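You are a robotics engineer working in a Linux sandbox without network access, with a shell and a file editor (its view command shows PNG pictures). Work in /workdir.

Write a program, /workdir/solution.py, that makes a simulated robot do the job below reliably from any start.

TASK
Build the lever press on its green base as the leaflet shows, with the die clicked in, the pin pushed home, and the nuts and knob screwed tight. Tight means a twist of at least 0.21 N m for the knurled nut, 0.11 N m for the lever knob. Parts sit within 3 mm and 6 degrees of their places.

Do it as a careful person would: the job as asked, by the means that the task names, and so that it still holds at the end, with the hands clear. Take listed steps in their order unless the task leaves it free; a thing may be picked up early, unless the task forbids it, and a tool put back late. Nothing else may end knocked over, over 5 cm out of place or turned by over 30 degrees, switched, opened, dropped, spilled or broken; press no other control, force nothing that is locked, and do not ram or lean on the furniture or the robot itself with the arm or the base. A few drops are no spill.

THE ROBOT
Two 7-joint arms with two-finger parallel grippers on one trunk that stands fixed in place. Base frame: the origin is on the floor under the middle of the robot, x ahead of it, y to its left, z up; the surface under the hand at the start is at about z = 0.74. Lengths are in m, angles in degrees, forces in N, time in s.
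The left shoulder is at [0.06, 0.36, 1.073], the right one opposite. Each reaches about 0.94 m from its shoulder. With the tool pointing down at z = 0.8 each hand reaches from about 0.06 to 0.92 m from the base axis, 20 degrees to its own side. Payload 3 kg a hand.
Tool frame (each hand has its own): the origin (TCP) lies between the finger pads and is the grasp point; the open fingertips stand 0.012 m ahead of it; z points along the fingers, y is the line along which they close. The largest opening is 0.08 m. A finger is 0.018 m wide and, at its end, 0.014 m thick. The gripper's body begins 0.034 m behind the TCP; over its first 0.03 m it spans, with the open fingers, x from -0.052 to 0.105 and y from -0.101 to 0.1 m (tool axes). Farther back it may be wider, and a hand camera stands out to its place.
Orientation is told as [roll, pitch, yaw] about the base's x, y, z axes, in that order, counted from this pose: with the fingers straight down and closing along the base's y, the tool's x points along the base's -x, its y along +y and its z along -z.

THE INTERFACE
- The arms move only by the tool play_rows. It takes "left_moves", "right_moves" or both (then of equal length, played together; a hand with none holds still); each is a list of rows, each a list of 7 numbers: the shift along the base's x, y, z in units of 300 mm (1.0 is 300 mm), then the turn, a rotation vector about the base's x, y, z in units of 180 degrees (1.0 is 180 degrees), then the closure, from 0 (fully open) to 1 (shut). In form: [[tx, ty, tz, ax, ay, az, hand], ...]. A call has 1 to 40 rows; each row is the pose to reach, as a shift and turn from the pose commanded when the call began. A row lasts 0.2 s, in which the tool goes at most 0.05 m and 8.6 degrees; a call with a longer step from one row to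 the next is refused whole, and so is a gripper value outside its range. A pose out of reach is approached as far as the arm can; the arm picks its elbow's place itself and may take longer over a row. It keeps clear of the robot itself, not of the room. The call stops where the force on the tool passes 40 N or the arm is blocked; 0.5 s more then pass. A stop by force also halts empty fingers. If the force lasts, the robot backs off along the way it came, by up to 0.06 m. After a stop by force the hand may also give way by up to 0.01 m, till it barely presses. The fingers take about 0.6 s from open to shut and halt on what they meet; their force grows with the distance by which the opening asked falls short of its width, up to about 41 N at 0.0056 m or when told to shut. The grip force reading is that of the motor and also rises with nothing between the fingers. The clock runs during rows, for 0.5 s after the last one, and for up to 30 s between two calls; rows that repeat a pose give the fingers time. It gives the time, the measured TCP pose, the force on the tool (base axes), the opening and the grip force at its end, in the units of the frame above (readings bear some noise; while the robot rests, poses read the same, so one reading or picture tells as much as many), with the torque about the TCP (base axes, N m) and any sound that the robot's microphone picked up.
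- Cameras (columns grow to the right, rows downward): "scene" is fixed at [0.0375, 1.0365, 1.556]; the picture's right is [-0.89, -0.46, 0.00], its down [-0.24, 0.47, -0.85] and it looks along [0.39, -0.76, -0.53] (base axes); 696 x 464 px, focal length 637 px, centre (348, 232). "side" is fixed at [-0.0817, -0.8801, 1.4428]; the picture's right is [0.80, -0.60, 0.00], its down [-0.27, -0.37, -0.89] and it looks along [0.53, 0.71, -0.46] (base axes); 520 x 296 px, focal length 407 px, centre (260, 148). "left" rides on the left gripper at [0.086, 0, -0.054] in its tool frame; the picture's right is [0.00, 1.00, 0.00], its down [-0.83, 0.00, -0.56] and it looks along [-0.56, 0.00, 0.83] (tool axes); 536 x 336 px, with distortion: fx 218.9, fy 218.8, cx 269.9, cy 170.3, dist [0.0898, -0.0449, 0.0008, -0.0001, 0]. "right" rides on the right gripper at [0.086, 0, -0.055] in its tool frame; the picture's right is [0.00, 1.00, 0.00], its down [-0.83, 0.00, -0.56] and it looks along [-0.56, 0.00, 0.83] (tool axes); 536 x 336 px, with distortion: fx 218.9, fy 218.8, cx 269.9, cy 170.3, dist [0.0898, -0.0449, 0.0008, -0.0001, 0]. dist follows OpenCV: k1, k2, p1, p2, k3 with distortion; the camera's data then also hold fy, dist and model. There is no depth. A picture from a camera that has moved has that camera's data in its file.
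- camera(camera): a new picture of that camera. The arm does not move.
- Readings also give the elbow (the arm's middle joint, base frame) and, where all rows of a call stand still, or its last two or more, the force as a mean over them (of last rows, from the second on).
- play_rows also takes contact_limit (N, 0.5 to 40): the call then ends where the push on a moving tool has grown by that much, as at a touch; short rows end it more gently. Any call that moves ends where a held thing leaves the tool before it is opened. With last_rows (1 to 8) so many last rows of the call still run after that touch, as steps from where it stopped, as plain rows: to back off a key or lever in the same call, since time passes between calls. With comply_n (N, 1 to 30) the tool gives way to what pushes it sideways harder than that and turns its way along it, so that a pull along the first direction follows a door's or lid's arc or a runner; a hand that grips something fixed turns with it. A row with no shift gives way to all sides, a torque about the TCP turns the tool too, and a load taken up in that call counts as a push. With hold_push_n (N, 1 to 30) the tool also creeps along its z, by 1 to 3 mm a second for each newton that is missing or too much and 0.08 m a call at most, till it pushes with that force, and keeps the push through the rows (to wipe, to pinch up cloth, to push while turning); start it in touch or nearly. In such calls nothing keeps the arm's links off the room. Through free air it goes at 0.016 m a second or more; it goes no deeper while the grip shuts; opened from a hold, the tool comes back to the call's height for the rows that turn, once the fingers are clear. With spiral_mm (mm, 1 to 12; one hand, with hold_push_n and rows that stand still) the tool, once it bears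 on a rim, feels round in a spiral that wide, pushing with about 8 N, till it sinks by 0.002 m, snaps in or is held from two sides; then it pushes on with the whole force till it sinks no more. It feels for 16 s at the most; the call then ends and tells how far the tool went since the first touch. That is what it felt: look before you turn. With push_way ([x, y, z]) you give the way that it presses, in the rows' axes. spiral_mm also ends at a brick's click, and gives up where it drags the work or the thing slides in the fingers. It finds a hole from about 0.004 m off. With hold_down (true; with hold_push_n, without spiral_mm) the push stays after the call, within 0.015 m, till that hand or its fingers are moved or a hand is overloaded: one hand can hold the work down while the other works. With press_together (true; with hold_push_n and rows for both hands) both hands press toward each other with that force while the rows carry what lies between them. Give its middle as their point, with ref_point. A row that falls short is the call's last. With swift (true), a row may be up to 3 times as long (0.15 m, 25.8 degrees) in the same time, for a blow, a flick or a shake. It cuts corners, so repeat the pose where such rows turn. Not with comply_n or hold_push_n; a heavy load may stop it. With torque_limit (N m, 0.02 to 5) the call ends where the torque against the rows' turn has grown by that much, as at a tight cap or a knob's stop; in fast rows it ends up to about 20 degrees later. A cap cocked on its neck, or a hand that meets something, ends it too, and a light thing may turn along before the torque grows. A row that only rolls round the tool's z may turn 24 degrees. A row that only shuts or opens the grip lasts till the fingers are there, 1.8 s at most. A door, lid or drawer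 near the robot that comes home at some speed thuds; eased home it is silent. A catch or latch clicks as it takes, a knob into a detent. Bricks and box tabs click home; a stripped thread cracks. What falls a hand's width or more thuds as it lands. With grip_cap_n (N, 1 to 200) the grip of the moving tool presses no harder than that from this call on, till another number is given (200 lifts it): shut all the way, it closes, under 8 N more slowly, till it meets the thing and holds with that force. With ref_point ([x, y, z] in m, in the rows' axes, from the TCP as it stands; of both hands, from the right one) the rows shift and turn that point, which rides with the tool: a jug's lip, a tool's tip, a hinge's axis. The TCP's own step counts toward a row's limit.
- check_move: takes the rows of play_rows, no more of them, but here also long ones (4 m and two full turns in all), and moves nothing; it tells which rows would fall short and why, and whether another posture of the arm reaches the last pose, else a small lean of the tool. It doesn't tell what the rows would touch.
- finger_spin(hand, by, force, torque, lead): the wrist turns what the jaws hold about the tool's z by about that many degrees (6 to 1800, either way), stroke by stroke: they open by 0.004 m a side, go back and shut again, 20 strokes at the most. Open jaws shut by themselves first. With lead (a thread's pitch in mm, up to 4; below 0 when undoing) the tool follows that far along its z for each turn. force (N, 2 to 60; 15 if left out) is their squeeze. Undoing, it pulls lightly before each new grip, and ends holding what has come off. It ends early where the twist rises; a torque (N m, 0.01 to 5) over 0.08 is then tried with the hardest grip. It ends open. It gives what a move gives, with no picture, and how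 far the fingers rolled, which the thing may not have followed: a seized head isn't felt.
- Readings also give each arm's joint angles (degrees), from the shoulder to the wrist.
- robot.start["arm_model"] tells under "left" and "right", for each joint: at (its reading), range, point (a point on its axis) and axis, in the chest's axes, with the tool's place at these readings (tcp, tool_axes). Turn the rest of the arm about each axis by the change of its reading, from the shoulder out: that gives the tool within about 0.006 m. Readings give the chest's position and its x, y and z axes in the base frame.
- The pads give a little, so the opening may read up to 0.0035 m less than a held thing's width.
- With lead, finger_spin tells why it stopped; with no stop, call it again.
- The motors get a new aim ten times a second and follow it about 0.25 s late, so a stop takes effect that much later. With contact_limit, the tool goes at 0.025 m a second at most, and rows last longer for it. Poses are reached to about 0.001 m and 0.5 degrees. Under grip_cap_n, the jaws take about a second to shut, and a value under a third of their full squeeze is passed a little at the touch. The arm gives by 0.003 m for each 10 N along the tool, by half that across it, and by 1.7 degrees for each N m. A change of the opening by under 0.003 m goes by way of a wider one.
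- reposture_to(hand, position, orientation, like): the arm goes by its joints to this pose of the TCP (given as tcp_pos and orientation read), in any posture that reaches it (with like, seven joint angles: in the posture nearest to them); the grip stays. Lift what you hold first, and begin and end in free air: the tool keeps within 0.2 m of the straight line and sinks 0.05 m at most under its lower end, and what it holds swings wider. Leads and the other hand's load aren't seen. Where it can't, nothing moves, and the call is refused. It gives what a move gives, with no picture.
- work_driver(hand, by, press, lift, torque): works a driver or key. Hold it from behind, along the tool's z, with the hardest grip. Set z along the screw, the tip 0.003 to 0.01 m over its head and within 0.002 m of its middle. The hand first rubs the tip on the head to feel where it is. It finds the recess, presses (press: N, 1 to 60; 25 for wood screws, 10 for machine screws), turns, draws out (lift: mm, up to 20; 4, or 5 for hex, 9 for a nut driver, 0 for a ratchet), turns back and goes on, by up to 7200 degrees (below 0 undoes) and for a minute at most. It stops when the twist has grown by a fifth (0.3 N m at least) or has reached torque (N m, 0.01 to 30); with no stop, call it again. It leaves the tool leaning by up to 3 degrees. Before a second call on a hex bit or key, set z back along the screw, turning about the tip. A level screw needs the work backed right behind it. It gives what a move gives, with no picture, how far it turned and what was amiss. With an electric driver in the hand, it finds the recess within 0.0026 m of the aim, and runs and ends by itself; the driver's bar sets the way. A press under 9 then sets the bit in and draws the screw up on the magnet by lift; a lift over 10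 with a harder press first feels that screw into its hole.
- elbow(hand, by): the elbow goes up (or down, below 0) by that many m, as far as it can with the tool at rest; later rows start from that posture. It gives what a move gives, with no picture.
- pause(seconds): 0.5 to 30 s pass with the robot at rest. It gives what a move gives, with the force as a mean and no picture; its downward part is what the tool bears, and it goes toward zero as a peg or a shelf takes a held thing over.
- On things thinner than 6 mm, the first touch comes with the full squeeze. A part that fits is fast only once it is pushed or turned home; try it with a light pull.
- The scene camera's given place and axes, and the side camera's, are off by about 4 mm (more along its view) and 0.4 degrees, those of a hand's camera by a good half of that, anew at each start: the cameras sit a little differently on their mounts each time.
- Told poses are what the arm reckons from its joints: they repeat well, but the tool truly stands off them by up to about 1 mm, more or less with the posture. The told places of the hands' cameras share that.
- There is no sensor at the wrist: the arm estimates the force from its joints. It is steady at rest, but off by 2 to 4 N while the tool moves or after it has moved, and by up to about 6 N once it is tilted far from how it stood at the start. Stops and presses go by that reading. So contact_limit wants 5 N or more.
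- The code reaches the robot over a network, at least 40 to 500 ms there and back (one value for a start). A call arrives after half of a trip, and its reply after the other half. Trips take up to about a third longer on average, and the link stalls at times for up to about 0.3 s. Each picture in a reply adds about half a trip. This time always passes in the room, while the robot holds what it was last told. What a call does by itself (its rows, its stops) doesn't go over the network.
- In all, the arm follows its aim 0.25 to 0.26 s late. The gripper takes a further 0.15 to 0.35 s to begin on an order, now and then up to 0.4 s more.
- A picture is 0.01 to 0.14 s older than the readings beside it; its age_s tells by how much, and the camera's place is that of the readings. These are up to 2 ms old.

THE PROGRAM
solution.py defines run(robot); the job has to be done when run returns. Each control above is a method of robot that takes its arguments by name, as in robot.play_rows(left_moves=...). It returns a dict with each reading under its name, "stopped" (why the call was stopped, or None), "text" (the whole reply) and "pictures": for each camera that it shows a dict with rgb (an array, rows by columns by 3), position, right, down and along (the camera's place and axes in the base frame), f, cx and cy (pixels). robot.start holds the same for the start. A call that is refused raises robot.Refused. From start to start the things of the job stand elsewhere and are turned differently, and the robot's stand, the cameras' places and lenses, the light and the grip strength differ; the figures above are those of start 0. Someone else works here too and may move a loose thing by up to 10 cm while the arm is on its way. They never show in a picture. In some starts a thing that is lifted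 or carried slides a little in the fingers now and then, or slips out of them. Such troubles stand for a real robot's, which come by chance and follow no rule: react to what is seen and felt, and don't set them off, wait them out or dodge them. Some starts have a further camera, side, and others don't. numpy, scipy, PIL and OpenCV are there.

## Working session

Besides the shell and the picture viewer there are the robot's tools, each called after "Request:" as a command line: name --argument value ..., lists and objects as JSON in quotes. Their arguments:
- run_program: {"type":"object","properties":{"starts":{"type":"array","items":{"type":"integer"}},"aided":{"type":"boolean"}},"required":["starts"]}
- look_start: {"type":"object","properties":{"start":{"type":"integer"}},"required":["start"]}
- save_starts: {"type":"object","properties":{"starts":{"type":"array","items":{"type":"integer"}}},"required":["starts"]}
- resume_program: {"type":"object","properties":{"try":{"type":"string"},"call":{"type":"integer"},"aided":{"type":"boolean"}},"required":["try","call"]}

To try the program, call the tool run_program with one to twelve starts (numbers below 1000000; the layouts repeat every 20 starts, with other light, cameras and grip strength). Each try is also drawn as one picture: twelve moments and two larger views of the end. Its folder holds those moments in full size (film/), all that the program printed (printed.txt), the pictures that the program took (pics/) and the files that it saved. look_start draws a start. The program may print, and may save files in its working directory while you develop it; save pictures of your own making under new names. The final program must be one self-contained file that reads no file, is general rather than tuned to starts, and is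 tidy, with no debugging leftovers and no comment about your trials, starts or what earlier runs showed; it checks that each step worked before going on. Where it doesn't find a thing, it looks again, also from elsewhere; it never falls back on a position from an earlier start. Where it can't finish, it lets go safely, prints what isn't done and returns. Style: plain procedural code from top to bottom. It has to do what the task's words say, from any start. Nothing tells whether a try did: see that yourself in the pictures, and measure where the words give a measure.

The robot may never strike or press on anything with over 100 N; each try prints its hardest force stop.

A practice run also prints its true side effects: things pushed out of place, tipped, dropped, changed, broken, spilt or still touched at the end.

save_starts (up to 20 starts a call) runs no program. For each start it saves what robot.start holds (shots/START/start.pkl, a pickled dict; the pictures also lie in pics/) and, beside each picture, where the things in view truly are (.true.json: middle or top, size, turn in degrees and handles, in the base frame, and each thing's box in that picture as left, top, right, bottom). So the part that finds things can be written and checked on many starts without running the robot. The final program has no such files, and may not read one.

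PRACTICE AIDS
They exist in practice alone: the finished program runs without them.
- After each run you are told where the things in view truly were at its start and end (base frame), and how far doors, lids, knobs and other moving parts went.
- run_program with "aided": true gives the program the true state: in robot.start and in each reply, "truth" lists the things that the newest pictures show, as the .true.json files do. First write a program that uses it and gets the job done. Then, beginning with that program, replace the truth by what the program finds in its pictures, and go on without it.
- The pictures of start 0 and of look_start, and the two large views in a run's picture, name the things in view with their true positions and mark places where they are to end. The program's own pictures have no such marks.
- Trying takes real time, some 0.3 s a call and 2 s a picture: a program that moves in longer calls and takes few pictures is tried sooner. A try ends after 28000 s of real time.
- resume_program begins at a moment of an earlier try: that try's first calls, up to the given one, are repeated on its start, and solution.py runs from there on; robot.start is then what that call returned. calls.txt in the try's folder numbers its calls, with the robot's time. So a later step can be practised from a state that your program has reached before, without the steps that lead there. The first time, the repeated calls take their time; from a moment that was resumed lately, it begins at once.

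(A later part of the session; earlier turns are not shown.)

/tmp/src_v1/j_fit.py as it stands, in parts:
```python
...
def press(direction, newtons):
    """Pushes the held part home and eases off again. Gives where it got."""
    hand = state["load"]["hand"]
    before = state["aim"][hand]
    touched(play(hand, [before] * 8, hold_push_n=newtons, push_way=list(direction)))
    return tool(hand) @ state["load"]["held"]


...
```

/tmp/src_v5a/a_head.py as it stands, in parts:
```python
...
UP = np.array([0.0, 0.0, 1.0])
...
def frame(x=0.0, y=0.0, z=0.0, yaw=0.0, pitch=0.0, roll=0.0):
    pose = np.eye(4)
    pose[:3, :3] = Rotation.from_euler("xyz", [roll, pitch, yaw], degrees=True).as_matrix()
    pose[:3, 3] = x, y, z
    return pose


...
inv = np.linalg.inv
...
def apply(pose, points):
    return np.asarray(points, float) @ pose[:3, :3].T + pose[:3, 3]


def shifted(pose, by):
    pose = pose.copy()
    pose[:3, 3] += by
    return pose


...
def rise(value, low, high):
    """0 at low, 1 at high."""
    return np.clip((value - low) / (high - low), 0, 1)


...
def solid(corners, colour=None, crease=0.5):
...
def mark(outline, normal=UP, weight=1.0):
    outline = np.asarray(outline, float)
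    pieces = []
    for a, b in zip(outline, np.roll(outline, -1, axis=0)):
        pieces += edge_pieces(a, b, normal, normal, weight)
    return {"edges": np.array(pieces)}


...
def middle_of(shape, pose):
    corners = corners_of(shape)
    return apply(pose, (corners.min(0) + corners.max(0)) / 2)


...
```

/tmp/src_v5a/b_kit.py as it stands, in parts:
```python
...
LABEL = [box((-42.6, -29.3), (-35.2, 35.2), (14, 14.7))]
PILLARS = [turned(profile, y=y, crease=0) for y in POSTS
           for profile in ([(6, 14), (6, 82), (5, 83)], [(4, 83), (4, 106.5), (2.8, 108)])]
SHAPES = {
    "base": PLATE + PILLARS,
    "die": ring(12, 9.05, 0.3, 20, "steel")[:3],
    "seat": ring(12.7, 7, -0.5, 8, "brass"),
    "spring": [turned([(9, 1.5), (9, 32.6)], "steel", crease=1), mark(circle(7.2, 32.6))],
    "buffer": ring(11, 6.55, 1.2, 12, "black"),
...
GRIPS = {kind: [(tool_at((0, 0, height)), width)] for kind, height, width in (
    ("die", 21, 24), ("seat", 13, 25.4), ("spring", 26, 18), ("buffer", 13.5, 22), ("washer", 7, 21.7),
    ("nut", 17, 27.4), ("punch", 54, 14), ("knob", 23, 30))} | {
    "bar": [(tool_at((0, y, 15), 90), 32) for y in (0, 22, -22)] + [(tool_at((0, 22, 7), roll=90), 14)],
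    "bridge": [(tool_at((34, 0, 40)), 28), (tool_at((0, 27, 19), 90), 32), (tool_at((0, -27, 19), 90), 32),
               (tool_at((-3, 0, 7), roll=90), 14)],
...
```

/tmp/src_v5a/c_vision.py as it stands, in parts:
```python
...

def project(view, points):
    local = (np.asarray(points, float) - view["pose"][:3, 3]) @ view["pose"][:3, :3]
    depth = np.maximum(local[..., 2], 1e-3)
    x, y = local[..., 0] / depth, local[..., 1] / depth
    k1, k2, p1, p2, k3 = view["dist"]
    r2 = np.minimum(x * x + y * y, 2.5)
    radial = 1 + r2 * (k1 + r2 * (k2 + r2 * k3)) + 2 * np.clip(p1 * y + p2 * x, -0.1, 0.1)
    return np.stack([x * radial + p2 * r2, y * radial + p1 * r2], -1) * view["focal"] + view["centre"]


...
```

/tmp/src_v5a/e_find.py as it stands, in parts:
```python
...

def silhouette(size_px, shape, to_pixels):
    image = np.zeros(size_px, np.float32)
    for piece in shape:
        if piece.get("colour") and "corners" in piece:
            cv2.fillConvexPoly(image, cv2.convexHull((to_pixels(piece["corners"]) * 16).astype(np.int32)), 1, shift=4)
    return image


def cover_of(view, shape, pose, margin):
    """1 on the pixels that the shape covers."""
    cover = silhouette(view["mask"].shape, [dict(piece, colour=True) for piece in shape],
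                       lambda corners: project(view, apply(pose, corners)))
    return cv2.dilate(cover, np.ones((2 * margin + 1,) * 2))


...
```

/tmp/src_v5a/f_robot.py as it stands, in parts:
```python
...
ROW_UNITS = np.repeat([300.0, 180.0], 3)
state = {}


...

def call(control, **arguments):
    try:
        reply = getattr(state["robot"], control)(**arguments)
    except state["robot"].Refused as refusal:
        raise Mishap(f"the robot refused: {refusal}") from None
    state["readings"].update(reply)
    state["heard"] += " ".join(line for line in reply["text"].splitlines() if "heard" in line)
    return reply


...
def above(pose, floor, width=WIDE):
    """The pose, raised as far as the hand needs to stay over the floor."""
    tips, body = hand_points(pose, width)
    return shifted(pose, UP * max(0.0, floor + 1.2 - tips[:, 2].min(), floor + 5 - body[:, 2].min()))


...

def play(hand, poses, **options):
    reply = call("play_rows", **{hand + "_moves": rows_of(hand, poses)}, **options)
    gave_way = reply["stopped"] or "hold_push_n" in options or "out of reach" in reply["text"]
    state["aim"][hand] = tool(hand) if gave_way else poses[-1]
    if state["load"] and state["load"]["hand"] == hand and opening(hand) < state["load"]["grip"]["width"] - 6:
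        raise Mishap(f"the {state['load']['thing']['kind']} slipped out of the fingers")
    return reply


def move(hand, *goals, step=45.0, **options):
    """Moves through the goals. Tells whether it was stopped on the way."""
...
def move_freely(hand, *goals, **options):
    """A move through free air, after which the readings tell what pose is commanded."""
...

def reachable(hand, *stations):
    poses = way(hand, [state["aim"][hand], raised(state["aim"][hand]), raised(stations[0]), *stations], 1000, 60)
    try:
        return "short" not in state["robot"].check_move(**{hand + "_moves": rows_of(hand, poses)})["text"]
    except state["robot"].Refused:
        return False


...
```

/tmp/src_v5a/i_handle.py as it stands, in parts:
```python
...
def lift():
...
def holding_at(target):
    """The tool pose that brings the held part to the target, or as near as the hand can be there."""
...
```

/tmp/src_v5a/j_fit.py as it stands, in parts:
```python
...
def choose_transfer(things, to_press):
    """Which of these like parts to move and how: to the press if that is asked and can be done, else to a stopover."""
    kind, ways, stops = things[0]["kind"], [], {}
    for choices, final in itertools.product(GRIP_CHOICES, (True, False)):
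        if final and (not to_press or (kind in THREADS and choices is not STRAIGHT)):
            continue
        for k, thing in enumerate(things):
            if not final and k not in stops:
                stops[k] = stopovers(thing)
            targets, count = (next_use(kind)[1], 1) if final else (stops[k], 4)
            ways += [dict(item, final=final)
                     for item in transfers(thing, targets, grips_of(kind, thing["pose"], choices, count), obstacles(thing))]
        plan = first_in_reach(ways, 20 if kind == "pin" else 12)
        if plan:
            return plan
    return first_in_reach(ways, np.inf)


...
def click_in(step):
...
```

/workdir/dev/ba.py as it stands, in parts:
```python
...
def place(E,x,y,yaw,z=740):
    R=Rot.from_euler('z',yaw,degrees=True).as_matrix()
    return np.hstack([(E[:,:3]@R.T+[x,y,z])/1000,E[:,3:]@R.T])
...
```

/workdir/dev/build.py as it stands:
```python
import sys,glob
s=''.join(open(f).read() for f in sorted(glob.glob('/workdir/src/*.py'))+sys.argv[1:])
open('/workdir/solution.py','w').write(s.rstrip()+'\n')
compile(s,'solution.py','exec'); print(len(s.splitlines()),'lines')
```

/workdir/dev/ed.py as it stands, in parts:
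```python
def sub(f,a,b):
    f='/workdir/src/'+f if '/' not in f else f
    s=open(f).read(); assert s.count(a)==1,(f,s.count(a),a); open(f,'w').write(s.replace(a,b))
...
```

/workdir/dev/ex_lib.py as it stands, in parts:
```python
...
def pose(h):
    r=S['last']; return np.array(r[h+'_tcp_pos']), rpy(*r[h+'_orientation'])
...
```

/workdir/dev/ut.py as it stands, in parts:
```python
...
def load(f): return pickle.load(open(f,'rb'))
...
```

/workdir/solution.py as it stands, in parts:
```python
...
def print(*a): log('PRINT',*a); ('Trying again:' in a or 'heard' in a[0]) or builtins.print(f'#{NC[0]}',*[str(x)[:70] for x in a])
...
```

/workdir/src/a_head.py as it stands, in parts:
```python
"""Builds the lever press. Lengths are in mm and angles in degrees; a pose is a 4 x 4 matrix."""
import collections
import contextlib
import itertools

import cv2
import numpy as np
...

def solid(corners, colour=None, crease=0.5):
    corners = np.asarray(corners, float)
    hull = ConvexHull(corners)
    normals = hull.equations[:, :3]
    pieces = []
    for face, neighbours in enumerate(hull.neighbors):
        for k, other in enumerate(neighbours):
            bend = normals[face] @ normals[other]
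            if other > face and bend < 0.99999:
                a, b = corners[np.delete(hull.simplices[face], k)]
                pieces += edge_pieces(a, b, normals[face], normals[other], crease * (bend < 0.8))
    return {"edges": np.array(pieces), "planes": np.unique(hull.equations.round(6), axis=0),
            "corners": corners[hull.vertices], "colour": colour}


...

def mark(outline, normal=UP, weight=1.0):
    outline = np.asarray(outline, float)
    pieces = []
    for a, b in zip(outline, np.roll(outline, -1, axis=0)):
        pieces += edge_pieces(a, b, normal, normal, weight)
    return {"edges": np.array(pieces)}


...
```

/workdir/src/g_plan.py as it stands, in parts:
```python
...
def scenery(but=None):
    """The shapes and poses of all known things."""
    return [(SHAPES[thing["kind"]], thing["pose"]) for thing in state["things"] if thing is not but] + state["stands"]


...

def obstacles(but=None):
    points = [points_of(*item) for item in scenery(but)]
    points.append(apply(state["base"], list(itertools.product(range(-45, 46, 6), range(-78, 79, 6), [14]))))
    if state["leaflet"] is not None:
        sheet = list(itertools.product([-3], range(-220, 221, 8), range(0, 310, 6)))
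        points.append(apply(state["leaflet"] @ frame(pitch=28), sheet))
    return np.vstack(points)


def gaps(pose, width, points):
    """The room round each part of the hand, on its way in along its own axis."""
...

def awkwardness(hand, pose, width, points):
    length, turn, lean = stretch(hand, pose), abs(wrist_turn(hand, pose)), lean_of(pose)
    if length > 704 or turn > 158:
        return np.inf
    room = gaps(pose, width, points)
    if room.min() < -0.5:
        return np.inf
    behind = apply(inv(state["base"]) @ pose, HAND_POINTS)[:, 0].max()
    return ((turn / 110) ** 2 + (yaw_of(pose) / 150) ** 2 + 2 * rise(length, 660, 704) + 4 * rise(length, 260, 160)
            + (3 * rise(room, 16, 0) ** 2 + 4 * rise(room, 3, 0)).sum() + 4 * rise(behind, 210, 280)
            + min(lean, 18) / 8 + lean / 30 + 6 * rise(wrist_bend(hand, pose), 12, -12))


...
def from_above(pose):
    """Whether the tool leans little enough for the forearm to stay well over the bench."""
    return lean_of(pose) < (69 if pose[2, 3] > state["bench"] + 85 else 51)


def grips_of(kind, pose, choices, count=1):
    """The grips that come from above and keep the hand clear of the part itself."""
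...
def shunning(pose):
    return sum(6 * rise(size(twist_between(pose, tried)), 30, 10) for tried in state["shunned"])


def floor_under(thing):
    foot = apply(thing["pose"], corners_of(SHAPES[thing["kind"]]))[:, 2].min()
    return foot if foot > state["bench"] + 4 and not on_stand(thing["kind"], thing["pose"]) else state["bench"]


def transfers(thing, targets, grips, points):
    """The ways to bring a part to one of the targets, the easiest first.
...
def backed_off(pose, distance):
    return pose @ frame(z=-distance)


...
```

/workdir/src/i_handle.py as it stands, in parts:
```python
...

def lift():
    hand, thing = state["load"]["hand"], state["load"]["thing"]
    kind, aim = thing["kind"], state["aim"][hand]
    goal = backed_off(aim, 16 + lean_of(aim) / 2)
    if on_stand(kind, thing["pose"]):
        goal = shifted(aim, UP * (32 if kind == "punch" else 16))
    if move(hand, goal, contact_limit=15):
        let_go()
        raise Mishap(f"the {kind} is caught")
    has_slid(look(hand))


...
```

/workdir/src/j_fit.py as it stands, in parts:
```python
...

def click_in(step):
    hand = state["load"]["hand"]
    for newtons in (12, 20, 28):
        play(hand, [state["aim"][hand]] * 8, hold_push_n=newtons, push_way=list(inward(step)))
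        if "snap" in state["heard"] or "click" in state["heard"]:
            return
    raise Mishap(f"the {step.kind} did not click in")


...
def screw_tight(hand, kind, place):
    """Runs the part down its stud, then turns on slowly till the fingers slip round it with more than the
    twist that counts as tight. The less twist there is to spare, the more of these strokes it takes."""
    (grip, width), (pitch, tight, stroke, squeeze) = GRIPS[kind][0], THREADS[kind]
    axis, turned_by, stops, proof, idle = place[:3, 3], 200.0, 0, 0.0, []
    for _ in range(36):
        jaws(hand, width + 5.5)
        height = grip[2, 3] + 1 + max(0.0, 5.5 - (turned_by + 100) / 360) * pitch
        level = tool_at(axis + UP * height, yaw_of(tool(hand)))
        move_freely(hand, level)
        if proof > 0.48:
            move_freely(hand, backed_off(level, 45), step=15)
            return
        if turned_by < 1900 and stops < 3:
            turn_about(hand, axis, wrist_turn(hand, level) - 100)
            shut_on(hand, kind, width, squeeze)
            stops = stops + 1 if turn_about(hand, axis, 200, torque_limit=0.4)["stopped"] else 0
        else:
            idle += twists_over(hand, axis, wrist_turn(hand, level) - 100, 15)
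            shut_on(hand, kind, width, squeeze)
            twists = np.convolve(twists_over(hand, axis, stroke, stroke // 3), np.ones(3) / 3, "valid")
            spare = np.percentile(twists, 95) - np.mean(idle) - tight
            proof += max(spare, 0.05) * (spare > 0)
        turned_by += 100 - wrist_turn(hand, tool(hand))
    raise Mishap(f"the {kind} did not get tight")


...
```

```bash
cd /workdir; python dev/build.py; awk 'length>120 {print FILENAME":"FNR": "$0}' src/*.py; python -m pyflakes solution.py 2>&1 | head -5; python - <<'E'
import ast,re
s=open('solution.py').read(); t=ast.parse(s)
for n in t.body:
    names=[n.name] if isinstance(n,(ast.FunctionDef,ast.ClassDef)) else [x.id for x in getattr(n,'targets',[]) if isinstance(x,ast.Name)]
    for m in names:
        if len(re.findall(r'\b'+m+r'\b',s))<2: print('unused',m)
    if isinstance(n,ast.FunctionDef):
        st={x.id for x in ast.walk(n) if isinstance(x,ast.Name) and isinstance(x.ctx,ast.Store)}|{a.arg for a in n.args.args}; ld={x.id for x in ast.walk(n) if isinstance(x,ast.Name) and isinstance(x.ctx,ast.Load)}
        if st-ld-{'_'}: print(n.name,st-ld)
print([n.name for n in t.body if isinstance(n,ast.FunctionDef) and not ast.get_docstring(n) and n.end_lineno-n.lineno>4])
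E
```

```text
1788 lines
src/e_find.py:12:         wooden = (np.abs(small - typical).max(2) < 14) * (0.002 + rise(warmth, 0.2, 0.6) + rise(small[..., 0], 225, 250))
src/g_plan.py:87:     for (k, (plain, width)), flip, pitch, roll, extra in itertools.product(enumerate(GRIPS[kind][:count]), flips, *choices):
src/g_plan.py:108:     poses = [shifted(pose, UP * (apply(target, corners)[:, 2].min() - apply(pose, corners)[:, 2].min())) for pose in poses]
src/g_plan.py:132:                 picks.append((awkwardness(hand, pick, grip["open"], points) + shunning(pick) + grip["cost"], like, pick))
src/g_plan.py:141:                 puts.append((awkwardness(hand, put, grip["width"] + 6, points) + shunning(put) + fall / 5 + cost, target, put))
src/g_plan.py:142:         for (pick_cost, like, pick), (put_cost, target, put) in itertools.product(picks[:19:6], sorted(puts, key=first)[:25:4]):
src/g_plan.py:196:     middle, walls = middle_of(SHAPES[thing["kind"]], thing["pose"]), KDTree(points[points[:, 2] > floor_under(thing) + 3])
src/g_plan.py:212:     """The poses and openings with which the fingertips stand on the floor at the spot, shut or on both sides of a part."""
src/g_plan.py:229:         return np.minimum(tall.query(places[:, :2])[0], 110) - 20 * rise(apply(inv(state["base"]), places)[:, 0], 0, 120)
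src/g_plan.py:237:                     clear = np.cumprod([awkwardness(hand, shifted(start, shift), width, points) < 40 for shift in shifts])
src/h_survey.py:73:     """1 if the part at this pose would be where a known thing is, and less for a stand, which is easily pushed aside."""
src/h_survey.py:111:     known = [(PILLARS + LABEL if shape is SHAPES["base"] else shape, pose) for shape, pose in scenery()[:len(state["things"])]]
src/h_survey.py:113:         covers = [cover_of(view, shape, pose, 1) for shape, pose in known if apply(inv(view["pose"]), pose[:3, 3])[2] > 110]
src/i_handle.py:140:     move(hand, above(shifted(holding_at(target), -UP), state["bench"], load["grip"]["width"] + 6), step=1.2, contact_limit=6)
src/j_fit.py:38:     return min((item["cost"] for item in transfers({"kind": kind, "pose": pose}, targets, grips, points)), default=np.inf)
src/j_fit.py:64:                      for item in transfers(thing, targets, grips_of(kind, thing["pose"], choices, count), obstacles(thing))]
python3.13: No module named pyflakes
['solid', 'mark', 'project', 'silhouette', 'call', 'play', 'reachable', 'obstacles', 'awkwardness', 'lift', 'click_in', 'run']
```

```bash
cd /workdir && cp -r src /tmp/src_v5c && python - <<'E'
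exec(open('dev/ed.py').read())
sub('a_head.py','''"""Builds the lever press. Lengths are in mm and angles in degrees; a pose is a 4 x 4 matrix."""''',
'''"""Builds the lever press.

The hand cameras are calibrated on the green base, and the parts are found by fitting their shapes to the
pictures. Then each step of the leaflet is planned, done and checked by eye; a part that has slipped or has
been moved is looked for and taken again. Lengths are in mm and angles in degrees; a pose is a 4 x 4 matrix.
"""''')
sub('a_head.py','''def solid(corners, colour=None, crease=0.5):
''','''def solid(corners, colour=None, crease=0.5):
    """The convex solid round the corners. The crease tells how clearly its sharp edges show inside its outline."""
''')
sub('a_head.py','''def mark(outline, normal=UP, weight=1.0):
    outline = np.asarray(outline, float)
    pieces = []
    for a, b in zip(outline, np.roll(outline, -1, axis=0)):''','''def mark(corners, normal=UP, weight=1.0):
    """A closed line on a face, such as the rim of a hole."""
    corners = np.asarray(corners, float)
    pieces = []
    for a, b in zip(corners, np.roll(corners, -1, axis=0)):''')
sub('c_vision.py','''def project(view, points):
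''','''def project(view, points):
    """The pixels at which the view shows the points."""
''')
sub('e_find.py','''        wooden = (np.abs(small - typical).max(2) < 14) * (0.002 + rise(warmth, 0.2, 0.6) + rise(small[..., 0], 225, 250))
''','''        plain = np.abs(small - typical).max(2) < 14
        wooden = plain * (0.002 + rise(warmth, 0.2, 0.6) + rise(small[..., 0], 225, 250))
''')
sub('e_find.py','''def silhouette(size_px, shape, to_pixels):
''','''def silhouette(size_px, shape, to_pixels):
    """An image that is 1 on the shape's coloured solids."""
''')
sub('f_robot.py','''def call(control, **arguments):
''','''def call(control, **arguments):
    """Uses one of the robot's controls, and keeps its readings and what it heard."""
''')
sub('f_robot.py','''def play(hand, poses, **options):
''','''def play(hand, poses, **options):
    """Plays a row for each pose, and notices if the held part is lost."""
''')
sub('f_robot.py','''def reachable(hand, *stations):
''','''def reachable(hand, *stations):
    """Whether the arm can travel to the first pose and go on through the others."""
''')
sub('f_robot.py','''state = {}
''','''# What is known so far: the readings, each hand's commanded pose (aim), opening (jaws) and camera mount, the base,
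# the things and their stands, the held part (load), and the tool poses that came to nothing in this step (shunned).
state = {}
''')
sub('g_plan.py','''def obstacles(but=None):
''','''def obstacles(but=None):
    """Points on all known things and on the leaflet."""
''')
sub('g_plan.py','''def awkwardness(hand, pose, width, points):
''','''def awkwardness(hand, pose, width, points):
    """The cost of a tool pose, which grows near the arm's limits and near the points, and is infinite beyond."""
''')
sub('g_plan.py','''    for (k, (plain, width)), flip, pitch, roll, extra in itertools.product(enumerate(GRIPS[kind][:count]), flips, *choices):
        square = plain @ frame(yaw=flip, pitch=pitch)
        if any(from_above(like @ square) for like in likes) and gaps(square, width + 5, own).min() > 1:
            grips.append({"square": square, "pose": square @ frame(roll=roll), "width": width, "open": width + extra,
                          "cost": 2 * bool(k) + 4 * bool(roll) + (13 - extra) / 2})
''','''    for k, (plain, width) in enumerate(GRIPS[kind][:count]):
        for flip, pitch, roll, extra in itertools.product(flips, *choices):
            square = plain @ frame(yaw=flip, pitch=pitch)
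            if any(from_above(like @ square) for like in likes) and gaps(square, width + 5, own).min() > 1:
                grips.append({"square": square, "pose": square @ frame(roll=roll), "width": width,
                              "open": width + extra, "cost": 2 * bool(k) + 4 * bool(roll) + (13 - extra) / 2})
''')
sub('g_plan.py','''    poses = [shifted(pose, UP * (apply(target, corners)[:, 2].min() - apply(pose, corners)[:, 2].min())) for pose in poses]
''','''    poses = [shifted(pose, UP * (apply(target, corners).min(0) - apply(pose, corners).min(0))) for pose in poses]
''')
sub('g_plan.py','''                picks.append((awkwardness(hand, pick, grip["open"], points) + shunning(pick) + grip["cost"], like, pick))
''','''                cost = awkwardness(hand, pick, grip["open"], points) + shunning(pick) + grip["cost"]
                picks.append((cost, like, pick))
''')
sub('g_plan.py','''                puts.append((awkwardness(hand, put, grip["width"] + 6, points) + shunning(put) + fall / 5 + cost, target, put))
        for (pick_cost, like, pick), (put_cost, target, put) in itertools.product(picks[:19:6], sorted(puts, key=first)[:25:4]):
''','''                cost += awkwardness(hand, put, grip["width"] + 6, points) + shunning(put) + fall / 5
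                puts.append((cost, target, put))
        puts.sort(key=first)
        for (pick_cost, like, pick), (put_cost, target, put) in itertools.product(picks[:19:6], puts[:25:4]):
''')
sub('g_plan.py','''    middle, walls = middle_of(SHAPES[thing["kind"]], thing["pose"]), KDTree(points[points[:, 2] > floor_under(thing) + 3])
''','''    middle = middle_of(SHAPES[thing["kind"]], thing["pose"])
    walls = KDTree(points[points[:, 2] > floor_under(thing) + 3])
''')
sub('g_plan.py','''"""The poses and openings with which the fingertips stand on the floor at the spot, shut or on both sides of a part."""''','''"""The poses and openings with the fingertips just over the floor at the spot, shut or on both sides of a part."""''')
sub('g_plan.py','''        return np.minimum(tall.query(places[:, :2])[0], 110) - 20 * rise(apply(inv(state["base"]), places)[:, 0], 0, 120)
''','''        behind = apply(inv(state["base"]), places)[:, 0]
        return np.minimum(tall.query(places[:, :2])[0], 110) - 20 * rise(behind, 0, 120)
''')
sub('g_plan.py','''[awkwardness(hand, shifted(start, shift), width, points) < 40 for shift in shifts]''','''[awkwardness(hand, shifted(start, by), width, points) < 40 for by in shifts]''')
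sub('h_survey.py','''"""1 if the part at this pose would be where a known thing is, and less for a stand, which is easily pushed aside."""''','''"""1 if the part at this pose would be where a known thing is; less for a stand, which may have been pushed."""''')
sub('h_survey.py','''    known = [(PILLARS + LABEL if shape is SHAPES["base"] else shape, pose) for shape, pose in scenery()[:len(state["things"])]]
    for view in views:
        covers = [cover_of(view, shape, pose, 1) for shape, pose in known if apply(inv(view["pose"]), pose[:3, 3])[2] > 110]
''','''    shapes = dict(SHAPES, base=PILLARS + LABEL)
    for view in views:
        covers = [cover_of(view, shapes[thing["kind"]], thing["pose"], 1) for thing in state["things"]
                  if (inv(view["pose"]) @ thing["pose"])[2, 3] > 110]
''')
sub('i_handle.py','''    move(hand, above(shifted(holding_at(target), -UP), state["bench"], load["grip"]["width"] + 6), step=1.2, contact_limit=6)
''','''    lowest = above(shifted(holding_at(target), -UP), state["bench"], load["grip"]["width"] + 6)
    move(hand, lowest, step=1.2, contact_limit=6)
''')
sub('i_handle.py','''def lift():
''','''def lift():
    """Lifts the held part clear of where it lay, and looks how it sits."""
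''')
sub('j_fit.py','''def click_in(step):
''','''def click_in(step):
    """Presses on the held part, harder each time, till it is heard to click."""
''')
sub('j_fit.py','''    axis, turned_by, stops, proof, idle = place[:3, 3], 200.0, 0, 0.0, []
''','''    axis, turned_by, stops, idle, peaks = place[:3, 3], 200.0, 0, [], []
''')
sub('j_fit.py','''        if proof > 0.48:
            move_freely(hand, backed_off(level, 45), step=15)
''','''        if sum(max(peak - tight, 0.05) for peak in peaks if peak > tight) > 0.48:
            move_freely(hand, backed_off(level, 45), step=15)
            print(f"The {kind} is tight, at about {np.median(peaks[-5:]):.2f} N m.")
''')
sub('j_fit.py','''            spare = np.percentile(twists, 95) - np.mean(idle) - tight
            proof += max(spare, 0.05) * (spare > 0)
''','''            peaks.append(np.percentile(twists, 95) - np.mean(idle))
''')
E
sed -n '/^def run/,$p' src/j_fit.py | tail -8; awk 'length>120 {print FILENAME":"FNR}' src/*.py; python dev/plansim.py 2 17 | cut -c1-420; python dev/build.py dev/log.py
```

```text
    attempt(recover)
    for hand in HANDS:
        with contextlib.suppress(Mishap):
            park(hand)
    if trouble:
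        print(f"Stopped: {trouble}. Not fitted:", ", ".join(step.kind for step in to_do) or "nothing")
    else:
        print("The press is built.")
src/j_fit.py:38
src/j_fit.py:64
2 die:l9 seat:r3 seat:r3 spring:l5 spring:r5 bar:l1 buffer:l4 buffer:r5 punch:r1 bridge:l1 washer:l6 washer:r6 nut:l1 nut:l1 lever:r>pin16,r3 pin:r13 knob:l1 11s
17 die:l7 seat:l3 seat:l5 spring:r5 spring:l5 bar:r1 buffer:l4 buffer:l10 punch:r1 bridge:r>nut7,l1 washer:l6 washer:l7 nut:l1 nut:r1 lever:r4 pin:l13 knob:r1 17s
1883 lines
```

```bash
cd /workdir && python - <<'E'
exec(open('dev/ed.py').read())
sub('j_fit.py','''    return min((item["cost"] for item in transfers({"kind": kind, "pose": pose}, targets, grips, points)), default=np.inf)
''','''    ways = transfers({"kind": kind, "pose": pose}, targets, grips, points)
    return ways[0]["cost"] if ways else np.inf
''')
sub('j_fit.py','''            ways += [dict(item, final=final)
                     for item in transfers(thing, targets, grips_of(kind, thing["pose"], choices, count), obstacles(thing))]
''','''            grips = grips_of(kind, thing["pose"], choices, count)
            ways += [dict(item, final=final) for item in transfers(thing, targets, grips, obstacles(thing))]
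''')
E
python dev/build.py dev/log.py; cp -r src /tmp/src_v5d
```

```text
1884 lines
```

Request:
run_program --starts '[120,122,124,125,128,130,132,133]'

```text
start 120: the program ran to its end; ended at 2077 s after 1434 calls; force stops 0; side effects: none; picture: runs/036_start120/film.png
truly, at the start (base frame, m): spring seat middle [0.776, 0.101, 0.744], turned -143.0 degrees; return spring middle [0.511, 0.308, 0.757], turned 117.0 degrees; rubber buffer middle [0.734, -0.003, 0.746], turned -145.0 degrees; thick washer middle [0.475, -0.102, 0.76], turned -79.0 degrees; spring seat middle [0.53, 0.254, 0.744], turned -9.0 degrees; return spring middle [0.725, 0.373, 0.757], turned 179.0 degrees; rubber buffer middle [0.681, 0.397, 0.746], turned -180.0 degrees; thick washer middle [0.484, -0.151, 0.76], turned -79.0 degrees; slide bar middle [0.617, 0.288, 0.747], turned -89.0 degrees; punch middle [0.455, 0.135, 0.78], turned -103.0 degrees; press bridge middle [0.61, -0.068, 0.765], turned -13.0 degrees; press lever middle [0.66, -0.229, 0.75], turned -97.0 degrees; pivot pin middle [0.474, 0.045, 0.747], turned -114.0 degrees; nest die middle [0.698, 0.278, 0.75], turned -127.0 degrees; knurled nut middle [0.542, -0.203, 0.748], turned 175.0 degrees; knurled nut middle [0.55, 0.102, 0.748], turned 131.0 degrees
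truly, at the end (base frame, m): spring seat middle [0.645, 0.042, 0.758], turned -167.0 degrees; return spring middle [0.646, 0.041, 0.779], turned 87.0 degrees; rubber buffer middle [0.645, 0.042, 0.816], turned -46.0 degrees; thick washer middle [0.644, 0.138, 0.839], turned -62.0 degrees; spring seat middle [0.645, 0.138, 0.758], turned -13.0 degrees; return spring middle [0.645, 0.138, 0.779], turned 167.0 degrees; rubber buffer middle [0.644, 0.138, 0.816], turned 164.0 degrees; thick washer middle [0.644, 0.042, 0.839], turned -80.0 degrees; slide bar middle [0.645, 0.09, 0.803], turned -90.0 degrees; punch middle [0.645, 0.09, 0.82], turned -109.0 degrees; press bridge middle [0.659, 0.09, 0.848], turned -90.0 degrees; press lever middle [0.633, 0.09, 0.864], turned -91.0 degrees; pivot pin middle [0.679, 0.082, 0.861], turned 166.0 degrees; nest die middle [0.645, 0.09, 0.758], turned -151.0 degrees; knurled nut middle [0.645, 0.042, 0.85], turned 173.0 degrees; knurled nut middle [0.645, 0.138, 0.85], turned 17.0 degrees
#761 The nut is tight, at about 0.33 N m.
#1145 The nut is tight, at about 0.32 N m.
#1422 The knob is tight, at about 0.27 N m.
#1434 The press is built.

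start 122: the program ran to its end; ended at 1432 s after 965 calls; force stops 0; side effects: none; picture: runs/036_start122/film.png
truly, at the start (base frame, m): spring seat middle [0.387, 0.129, 0.744], turned 113.0 degrees; return spring middle [0.259, 0.302, 0.757], turned -54.0 degrees; rubber buffer middle [0.57, 0.187, 0.746], turned -145.0 degrees; thick washer middle [0.39, -0.038, 0.76], turned -99.0 degrees; spring seat middle [0.388, 0.279, 0.744], turned 150.0 degrees; return spring middle [0.578, 0.373, 0.757], turned -52.0 degrees; rubber buffer middle [0.587, 0.041, 0.746], turned -14.0 degrees; thick washer middle [0.383, -0.088, 0.76], turned -99.0 degrees; slide bar middle [0.506, 0.322, 0.747], turned -76.0 degrees; punch middle [0.307, 0.157, 0.78], turned -76.0 degrees; press bridge middle [0.493, -0.088, 0.765], turned -117.0 degrees; press lever middle [0.553, -0.249, 0.75], turned -90.0 degrees; pivot pin middle [0.329, 0.065, 0.747], turned -66.0 degrees; nest die middle [0.439, 0.417, 0.75], turned 26.0 degrees; knurled nut middle [0.268, -0.063, 0.748], turned 102.0 degrees; knurled nut middle [0.318, -0.199, 0.748], turned 9.0 degrees
truly, at the end (base frame, m): spring seat middle [0.495, 0.042, 0.758], turned 139.0 degrees; return spring middle [0.494, 0.042, 0.779], turned -66.0 degrees; rubber buffer middle [0.495, 0.138, 0.816], turned 178.0 degrees; thick washer middle [0.494, 0.042, 0.839], turned -105.0 degrees; spring seat middle [0.495, 0.138, 0.758], turned 140.0 degrees; return spring middle [0.495, 0.139, 0.779], turned -107.0 degrees; rubber buffer middle [0.495, 0.042, 0.816], turned -104.0 degrees; thick washer middle [0.494, 0.138, 0.839], turned -82.0 degrees; slide bar middle [0.495, 0.09, 0.803], turned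 -90.0 degrees; punch middle [0.495, 0.09, 0.82], turned -87.0 degrees; press bridge middle [0.509, 0.09, 0.848], turned -90.0 degrees; press lever middle [0.483, 0.09, 0.864], turned -91.0 degrees; pivot pin middle [0.528, 0.082, 0.861], turned 167.0 degrees; nest die middle [0.495, 0.09, 0.758], turned -10.0 degrees; knurled nut middle [0.495, 0.138, 0.85], turned 39.0 degrees; knurled nut middle [0.495, 0.042, 0.85], turned -71.0 degrees
#555 The nut is tight, at about 0.57 N m.
#741 The nut is tight, at about 0.49 N m.
#952 The knob is tight, at about 0.47 N m.
#965 The press is built.

start 124: the program ran to its end; ended at 1964 s after 1311 calls; force stops 0; side effects: none; picture: runs/036_start124/film.png
truly, at the start (base frame, m): spring seat middle [0.663, 0.27, 0.744], turned -65.0 degrees; return spring middle [0.481, 0.281, 0.757], turned -126.0 degrees; rubber buffer middle [0.755, 0.231, 0.746], turned 18.0 degrees; thick washer middle [0.488, -0.049, 0.76], turned -83.0 degrees; spring seat middle [0.81, 0.092, 0.744], turned -36.0 degrees; return spring middle [0.664, 0.214, 0.757], turned -96.0 degrees; rubber buffer middle [0.831, 0.424, 0.746], turned 15.0 degrees; thick washer middle [0.493, -0.099, 0.76], turned -83.0 degrees; slide bar middle [0.727, 0.353, 0.747], turned 89.0 degrees; punch middle [0.497, 0.024, 0.78], turned -77.0 degrees; press bridge middle [0.783, -0.025, 0.765], turned 100.0 degrees; press lever middle [0.691, -0.177, 0.75], turned 62.0 degrees; pivot pin middle [0.599, -0.044, 0.747], turned -72.0 degrees; nest die middle [0.777, 0.183, 0.75], turned 86.0 degrees; knurled nut middle [0.512, -0.258, 0.748], turned 45.0 degrees; knurled nut middle [0.705, -0.07, 0.748], turned -100.0 degrees
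truly, at the end (base frame, m): spring seat middle [0.695, 0.138, 0.758], turned -80.0 degrees; return spring middle [0.695, 0.043, 0.779], turned -120.0 degrees; rubber buffer middle [0.695, 0.138, 0.816], turned 42.0 degrees; thick washer middle [0.694, 0.138, 0.839], turned -71.0 degrees; spring seat middle [0.695, 0.042, 0.758], turned -105.0 degrees; return spring middle [0.695, 0.138, 0.779], turned -94.0 degrees; rubber buffer middle [0.695, 0.041, 0.816], turned -9.0 degrees; thick washer middle [0.694, 0.042, 0.839], turned -79.0 degrees; slide bar middle [0.696, 0.09, 0.803], turned 90.0 degrees; punch middle [0.695, 0.09, 0.82], turned -77.0 degrees; press bridge middle [0.709, 0.09, 0.848], turned -90.0 degrees; press lever middle [0.683, 0.09, 0.864], turned -90.0 degrees; pivot pin middle [0.728, 0.082, 0.861], turned 167.0 degrees; nest die middle [0.695, 0.09, 0.758], turned 44.0 degrees; knurled nut middle [0.695, 0.138, 0.85], turned -16.0 degrees; knurled nut middle [0.695, 0.042, 0.85], turned -130.0 degrees
#704 The nut is tight, at about 0.33 N m.
#1065 The nut is tight, at about 0.33 N m.
#1297 The knob is tight, at about 0.31 N m.
#1311 The press is built.

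start 125: the program ran to its end; ended at 2828 s after 1708 calls; force stops 0; side effects: none; picture: runs/036_start125/film.png
truly, at the start (base frame, m): spring seat middle [0.467, -0.054, 0.744], turned 70.0 degrees; return spring middle [0.516, 0.152, 0.757], turned 86.0 degrees; rubber buffer middle [0.566, -0.08, 0.746], turned 145.0 degrees; thick washer middle [0.44, -0.124, 0.76], turned -86.0 degrees; spring seat middle [0.481, 0.267, 0.744], turned 128.0 degrees; return spring middle [0.413, 0.171, 0.757], turned -87.0 degrees; rubber buffer middle [0.665, 0.215, 0.746], turned -109.0 degrees; thick washer middle [0.443, -0.174, 0.76], turned -86.0 degrees; slide bar middle [0.632, 0.291, 0.747], turned 159.0 degrees; punch middle [0.612, 0.173, 0.78], turned -93.0 degrees; press bridge middle [0.604, -0.249, 0.765], turned 179.0 degrees; press lever middle [0.753, -0.184, 0.75], turned -11.0 degrees; pivot pin middle [0.464, 0.019, 0.747], turned -84.0 degrees; nest die middle [0.752, 0.2, 0.75], turned 24.0 degrees; knurled nut middle [0.703, 0.11, 0.748], turned 95.0 degrees; knurled nut middle [0.761, 0.043, 0.748], turned -21.0 degrees
truly, at the end (base frame, m): spring seat middle [0.645, 0.038, 0.758], turned 58.0 degrees; return spring middle [0.645, 0.038, 0.779], turned 74.0 degrees; rubber buffer middle [0.645, -0.058, 0.816], turned -171.0 degrees; thick washer middle [0.644, 0.038, 0.839], turned -80.0 degrees; spring seat middle [0.645, -0.058, 0.758], turned 125.0 degrees; return spring middle [0.645, -0.058, 0.779], turned -106.0 degrees; rubber buffer middle [0.644, 0.038, 0.816], turned -169.0 degrees; thick washer middle [0.644, -0.058, 0.839], turned -105.0 degrees; slide bar middle [0.645, -0.011, 0.803], turned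 90.0 degrees; punch middle [0.645, -0.011, 0.82], turned -104.0 degrees; press bridge middle [0.659, -0.01, 0.848], turned -90.0 degrees; press lever middle [0.633, -0.011, 0.864], turned -90.0 degrees; pivot pin middle [0.678, -0.018, 0.861], turned 167.0 degrees; nest die middle [0.645, -0.01, 0.758], turned 48.0 degrees; knurled nut middle [0.645, 0.038, 0.85], turned 41.0 degrees; knurled nut middle [0.645, -0.058, 0.85], turned -140.0 degrees
#1049 The nut is tight, at about 0.33 N m.
#1351 The nut is tight, at about 0.35 N m.
#1694 The knob is tight, at about 0.25 N m.
#1708 The press is built.

start 128: the program ran to its end; ended at 1005 s after 577 calls; force stops 0; side effects: none; picture: runs/036_start128/film.png
truly, at the start (base frame, m): spring seat middle [0.521, 0.076, 0.744], turned 67.0 degrees; return spring middle [0.423, 0.159, 0.757], turned -88.0 degrees; rubber buffer middle [0.723, 0.236, 0.746], turned 72.0 degrees; thick washer middle [0.498, 0.021, 0.76], turned -111.0 degrees; spring seat middle [0.53, 0.468, 0.744], turned 95.0 degrees; return spring middle [0.442, 0.45, 0.757], turned 88.0 degrees; rubber buffer middle [0.733, 0.19, 0.746], turned -120.0 degrees; thick washer middle [0.48, -0.025, 0.76], turned -111.0 degrees; slide bar middle [0.571, 0.372, 0.747], turned -25.0 degrees; punch middle [0.519, 0.247, 0.78], turned -120.0 degrees; press bridge middle [0.6, -0.073, 0.765], turned -121.0 degrees; press lever middle [0.698, -0.197, 0.75], turned -92.0 degrees; pivot pin middle [0.532, 0.141, 0.747], turned -75.0 degrees; nest die middle [0.447, 0.245, 0.75], turned 77.0 degrees; knurled nut middle [0.467, -0.302, 0.748], turned -105.0 degrees; knurled nut middle [0.724, -0.07, 0.748], turned 5.0 degrees
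truly, at the end (base frame, m): spring seat middle [0.645, 0.092, 0.758], turned 77.0 degrees; return spring middle [0.645, 0.188, 0.779], turned -79.0 degrees; rubber buffer middle [0.723, 0.236, 0.746], turned 72.0 degrees; thick washer middle [0.498, 0.021, 0.76], turned -111.0 degrees; spring seat middle [0.645, 0.188, 0.758], turned 82.0 degrees; return spring middle [0.622, 0.155, 0.77], turned 69.0 degrees; rubber buffer middle [0.733, 0.19, 0.746], turned -120.0 degrees; thick washer middle [0.48, -0.025, 0.76], turned -111.0 degrees; slide bar middle [0.571, 0.372, 0.747], turned -25.0 degrees; punch middle [0.519, 0.247, 0.78], turned -120.0 degrees; press bridge middle [0.6, -0.073, 0.765], turned -121.0 degrees; press lever middle [0.698, -0.197, 0.75], turned -92.0 degrees; pivot pin middle [0.532, 0.141, 0.747], turned -75.0 degrees; nest die middle [0.645, 0.14, 0.758], turned 59.0 degrees; knurled nut middle [0.467, -0.302, 0.748], turned -105.0 degrees; knurled nut middle [0.724, -0.07, 0.748], turned 5.0 degrees
#577 Stopped: the spring was not found. Not fitted: spring, bar, buffer, buffer, punch, bridge, washer, washer, nut, nut,

start 130: the program ran to its end; ended at 1582 s after 1002 calls; force stops 0; side effects: none; picture: runs/036_start130/film.png
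truly, at the start (base frame, m): spring seat middle [0.569, 0.046, 0.744], turned -95.0 degrees; return spring middle [0.541, 0.224, 0.757], turned 158.0 degrees; rubber buffer middle [0.485, -0.036, 0.746], turned -120.0 degrees; thick washer middle [0.362, -0.037, 0.76], turned -89.0 degrees; spring seat middle [0.571, 0.168, 0.744], turned -34.0 degrees; return spring middle [0.285, 0.361, 0.757], turned 147.0 degrees; rubber buffer middle [0.363, 0.347, 0.746], turned 2.0 degrees; thick washer middle [0.363, -0.087, 0.76], turned -89.0 degrees; slide bar middle [0.467, 0.294, 0.747], turned -83.0 degrees; punch middle [0.401, 0.179, 0.78], turned -88.0 degrees; press bridge middle [0.594, -0.069, 0.765], turned -95.0 degrees; press lever middle [0.47, -0.214, 0.75], turned 33.0 degrees; pivot pin middle [0.328, 0.024, 0.747], turned -86.0 degrees; nest die middle [0.372, 0.266, 0.75], turned -77.0 degrees; knurled nut middle [0.403, 0.114, 0.748], turned -173.0 degrees; knurled nut middle [0.645, 0.129, 0.748], turned -72.0 degrees
truly, at the end (base frame, m): spring seat middle [0.495, 0.042, 0.758], turned 145.0 degrees; return spring middle [0.495, 0.138, 0.779], turned 163.0 degrees; rubber buffer middle [0.495, 0.138, 0.816], turned -145.0 degrees; thick washer middle [0.494, 0.138, 0.839], turned -70.0 degrees; spring seat middle [0.495, 0.138, 0.758], turned -73.0 degrees; return spring middle [0.496, 0.042, 0.779], turned 100.0 degrees; rubber buffer middle [0.495, 0.042, 0.816], turned -16.0 degrees; thick washer middle [0.494, 0.042, 0.839], turned -105.0 degrees; slide bar middle [0.495, 0.09, 0.803], turned -90.0 degrees; punch middle [0.495, 0.09, 0.82], turned -94.0 degrees; press bridge middle [0.509, 0.09, 0.848], turned -90.0 degrees; press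 lever middle [0.483, 0.091, 0.864], turned -91.0 degrees; pivot pin middle [0.528, 0.082, 0.861], turned 166.0 degrees; nest die middle [0.495, 0.09, 0.758], turned -88.0 degrees; knurled nut middle [0.495, 0.042, 0.85], turned 76.0 degrees; knurled nut middle [0.495, 0.138, 0.85], turned 163.0 degrees
#548 The nut is tight, at about 0.49 N m.
#792 The nut is tight, at about 0.42 N m.
#990 The knob is tight, at about 0.37 N m.
#1002 The press is built.

start 132: the program ran to its end; ended at 1702 s after 1047 calls; force stops 0; side effects: none; picture: runs/036_start132/film.png
truly, at the start (base frame, m): spring seat middle [0.586, -0.092, 0.744], turned 29.0 degrees; return spring middle [0.814, 0.135, 0.757], turned 168.0 degrees; rubber buffer middle [0.485, 0.42, 0.746], turned 19.0 degrees; thick washer middle [0.519, -0.047, 0.76], turned -85.0 degrees; spring seat middle [0.644, 0.279, 0.744], turned 81.0 degrees; return spring middle [0.669, 0.319, 0.757], turned 16.0 degrees; rubber buffer middle [0.689, 0.252, 0.746], turned -60.0 degrees; thick washer middle [0.524, -0.096, 0.76], turned -85.0 degrees; slide bar middle [0.858, 0.383, 0.747], turned 12.0 degrees; punch middle [0.57, 0.22, 0.78], turned -93.0 degrees; press bridge middle [0.786, -0.045, 0.765], turned 46.0 degrees; press lever middle [0.63, -0.19, 0.75], turned 109.0 degrees; pivot pin middle [0.588, 0.013, 0.747], turned -92.0 degrees; nest die middle [0.486, 0.319, 0.75], turned 148.0 degrees; knurled nut middle [0.573, 0.141, 0.748], turned -50.0 degrees; knurled nut middle [0.476, 0.104, 0.748], turned 100.0 degrees
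truly, at the end (base frame, m): spring seat middle [0.695, 0.137, 0.758], turned -2.0 degrees; return spring middle [0.695, 0.043, 0.779], turned 132.0 degrees; rubber buffer middle [0.695, 0.042, 0.816], turned -8.0 degrees; thick washer middle [0.694, 0.138, 0.839], turned -74.0 degrees; spring seat middle [0.695, 0.042, 0.758], turned 15.0 degrees; return spring middle [0.695, 0.138, 0.779], turned -8.0 degrees; rubber buffer middle [0.695, 0.138, 0.816], turned -73.0 degrees; thick washer middle [0.694, 0.042, 0.839], turned -85.0 degrees; slide bar middle [0.695, 0.09, 0.803], turned -90.0 degrees; punch middle [0.695, 0.09, 0.82], turned -104.0 degrees; press bridge middle [0.709, 0.09, 0.848], turned -90.0 degrees; press lever middle [0.683, 0.09, 0.864], turned -90.0 degrees; pivot pin middle [0.728, 0.082, 0.861], turned 166.0 degrees; nest die middle [0.695, 0.09, 0.758], turned 125.0 degrees; knurled nut middle [0.695, 0.138, 0.85], turned -133.0 degrees; knurled nut middle [0.695, 0.042, 0.85], turned 12.0 degrees
#599 The nut is tight, at about 0.47 N m.
#784 The nut is tight, at about 0.50 N m.
#1034 The knob is tight, at about 0.33 N m.
#1047 The press is built.

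start 133: the program ran to its end; ended at 1621 s after 1056 calls; force stops 0; side effects: none; picture: runs/036_start133/film.png
truly, at the start (base frame, m): spring seat middle [0.754, 0.178, 0.744], turned 102.0 degrees; return spring middle [0.748, 0.419, 0.757], turned -173.0 degrees; rubber buffer middle [0.507, 0.221, 0.746], turned -147.0 degrees; thick washer middle [0.563, -0.049, 0.76], turned -114.0 degrees; spring seat middle [0.697, 0.133, 0.744], turned -85.0 degrees; return spring middle [0.461, 0.353, 0.757], turned 138.0 degrees; rubber buffer middle [0.697, 0.247, 0.746], turned -126.0 degrees; thick washer middle [0.543, -0.095, 0.76], turned -114.0 degrees; slide bar middle [0.516, 0.427, 0.747], turned 17.0 degrees; punch middle [0.39, 0.109, 0.78], turned -69.0 degrees; press bridge middle [0.714, 0.008, 0.765], turned -176.0 degrees; press lever middle [0.686, -0.179, 0.75], turned -50.0 degrees; pivot pin middle [0.473, 0.147, 0.747], turned -89.0 degrees; nest die middle [0.38, 0.431, 0.75], turned 113.0 degrees; knurled nut middle [0.417, 0.256, 0.748], turned -82.0 degrees; knurled nut middle [0.387, 0.052, 0.748], turned 0.0 degrees
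truly, at the end (base frame, m): spring seat middle [0.595, 0.188, 0.758], turned 67.0 degrees; return spring middle [0.595, 0.187, 0.779], turned 144.0 degrees; rubber buffer middle [0.595, 0.091, 0.816], turned -153.0 degrees; thick washer middle [0.594, 0.188, 0.839], turned -94.0 degrees; spring seat middle [0.595, 0.092, 0.758], turned -57.0 degrees; return spring middle [0.595, 0.093, 0.779], turned 138.0 degrees; rubber buffer middle [0.595, 0.187, 0.816], turned -144.0 degrees; thick washer middle [0.594, 0.092, 0.839], turned -90.0 degrees; slide bar middle [0.595, 0.14, 0.803], turned -89.0 degrees; punch middle [0.595, 0.14, 0.82], turned -68.0 degrees; press bridge middle [0.609, 0.14, 0.848], turned -90.0 degrees; press lever middle [0.583, 0.14, 0.864], turned -91.0 degrees; pivot pin middle [0.628, 0.132, 0.861], turned 167.0 degrees; nest die middle [0.595, 0.14, 0.758], turned 77.0 degrees; knurled nut middle [0.595, 0.092, 0.85], turned -123.0 degrees; knurled nut middle [0.595, 0.188, 0.85], turned -50.0 degrees
#566 The nut is tight, at about 0.45 N m.
#812 The nut is tight, at about 0.38 N m.
#1044 The knob is tight, at about 0.29 N m.
#1056 The press is built.
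```

```bash
cd /workdir && cat dev/sum.sh && grep -v '^ *call' runs/036_start128/printed.txt | cut -c1-170 | head -120
```

```text
#!/bin/bash
# short digest of runs: sum.sh 021
for d in /workdir/runs/$1_start*; do echo "== $(basename $d)"; grep -E "PRINT|FUMBLE|SLID|LIES|RELAY|REFUSED|END|Error|left the tool|out of reach|spiral|passed|blocked| check " $d/log.txt | sed -E 's/  +/ /g; s/array//g; s/gripcost.*//; s/ F \[.*\] Mz/ Mz/' | cut -c1-${2:-170}; done
#577 Stopped: the spring was not found. Not fitted: spring, bar, buffer, buffer, punch, bridge, washer, washer, nut, nut, 
```

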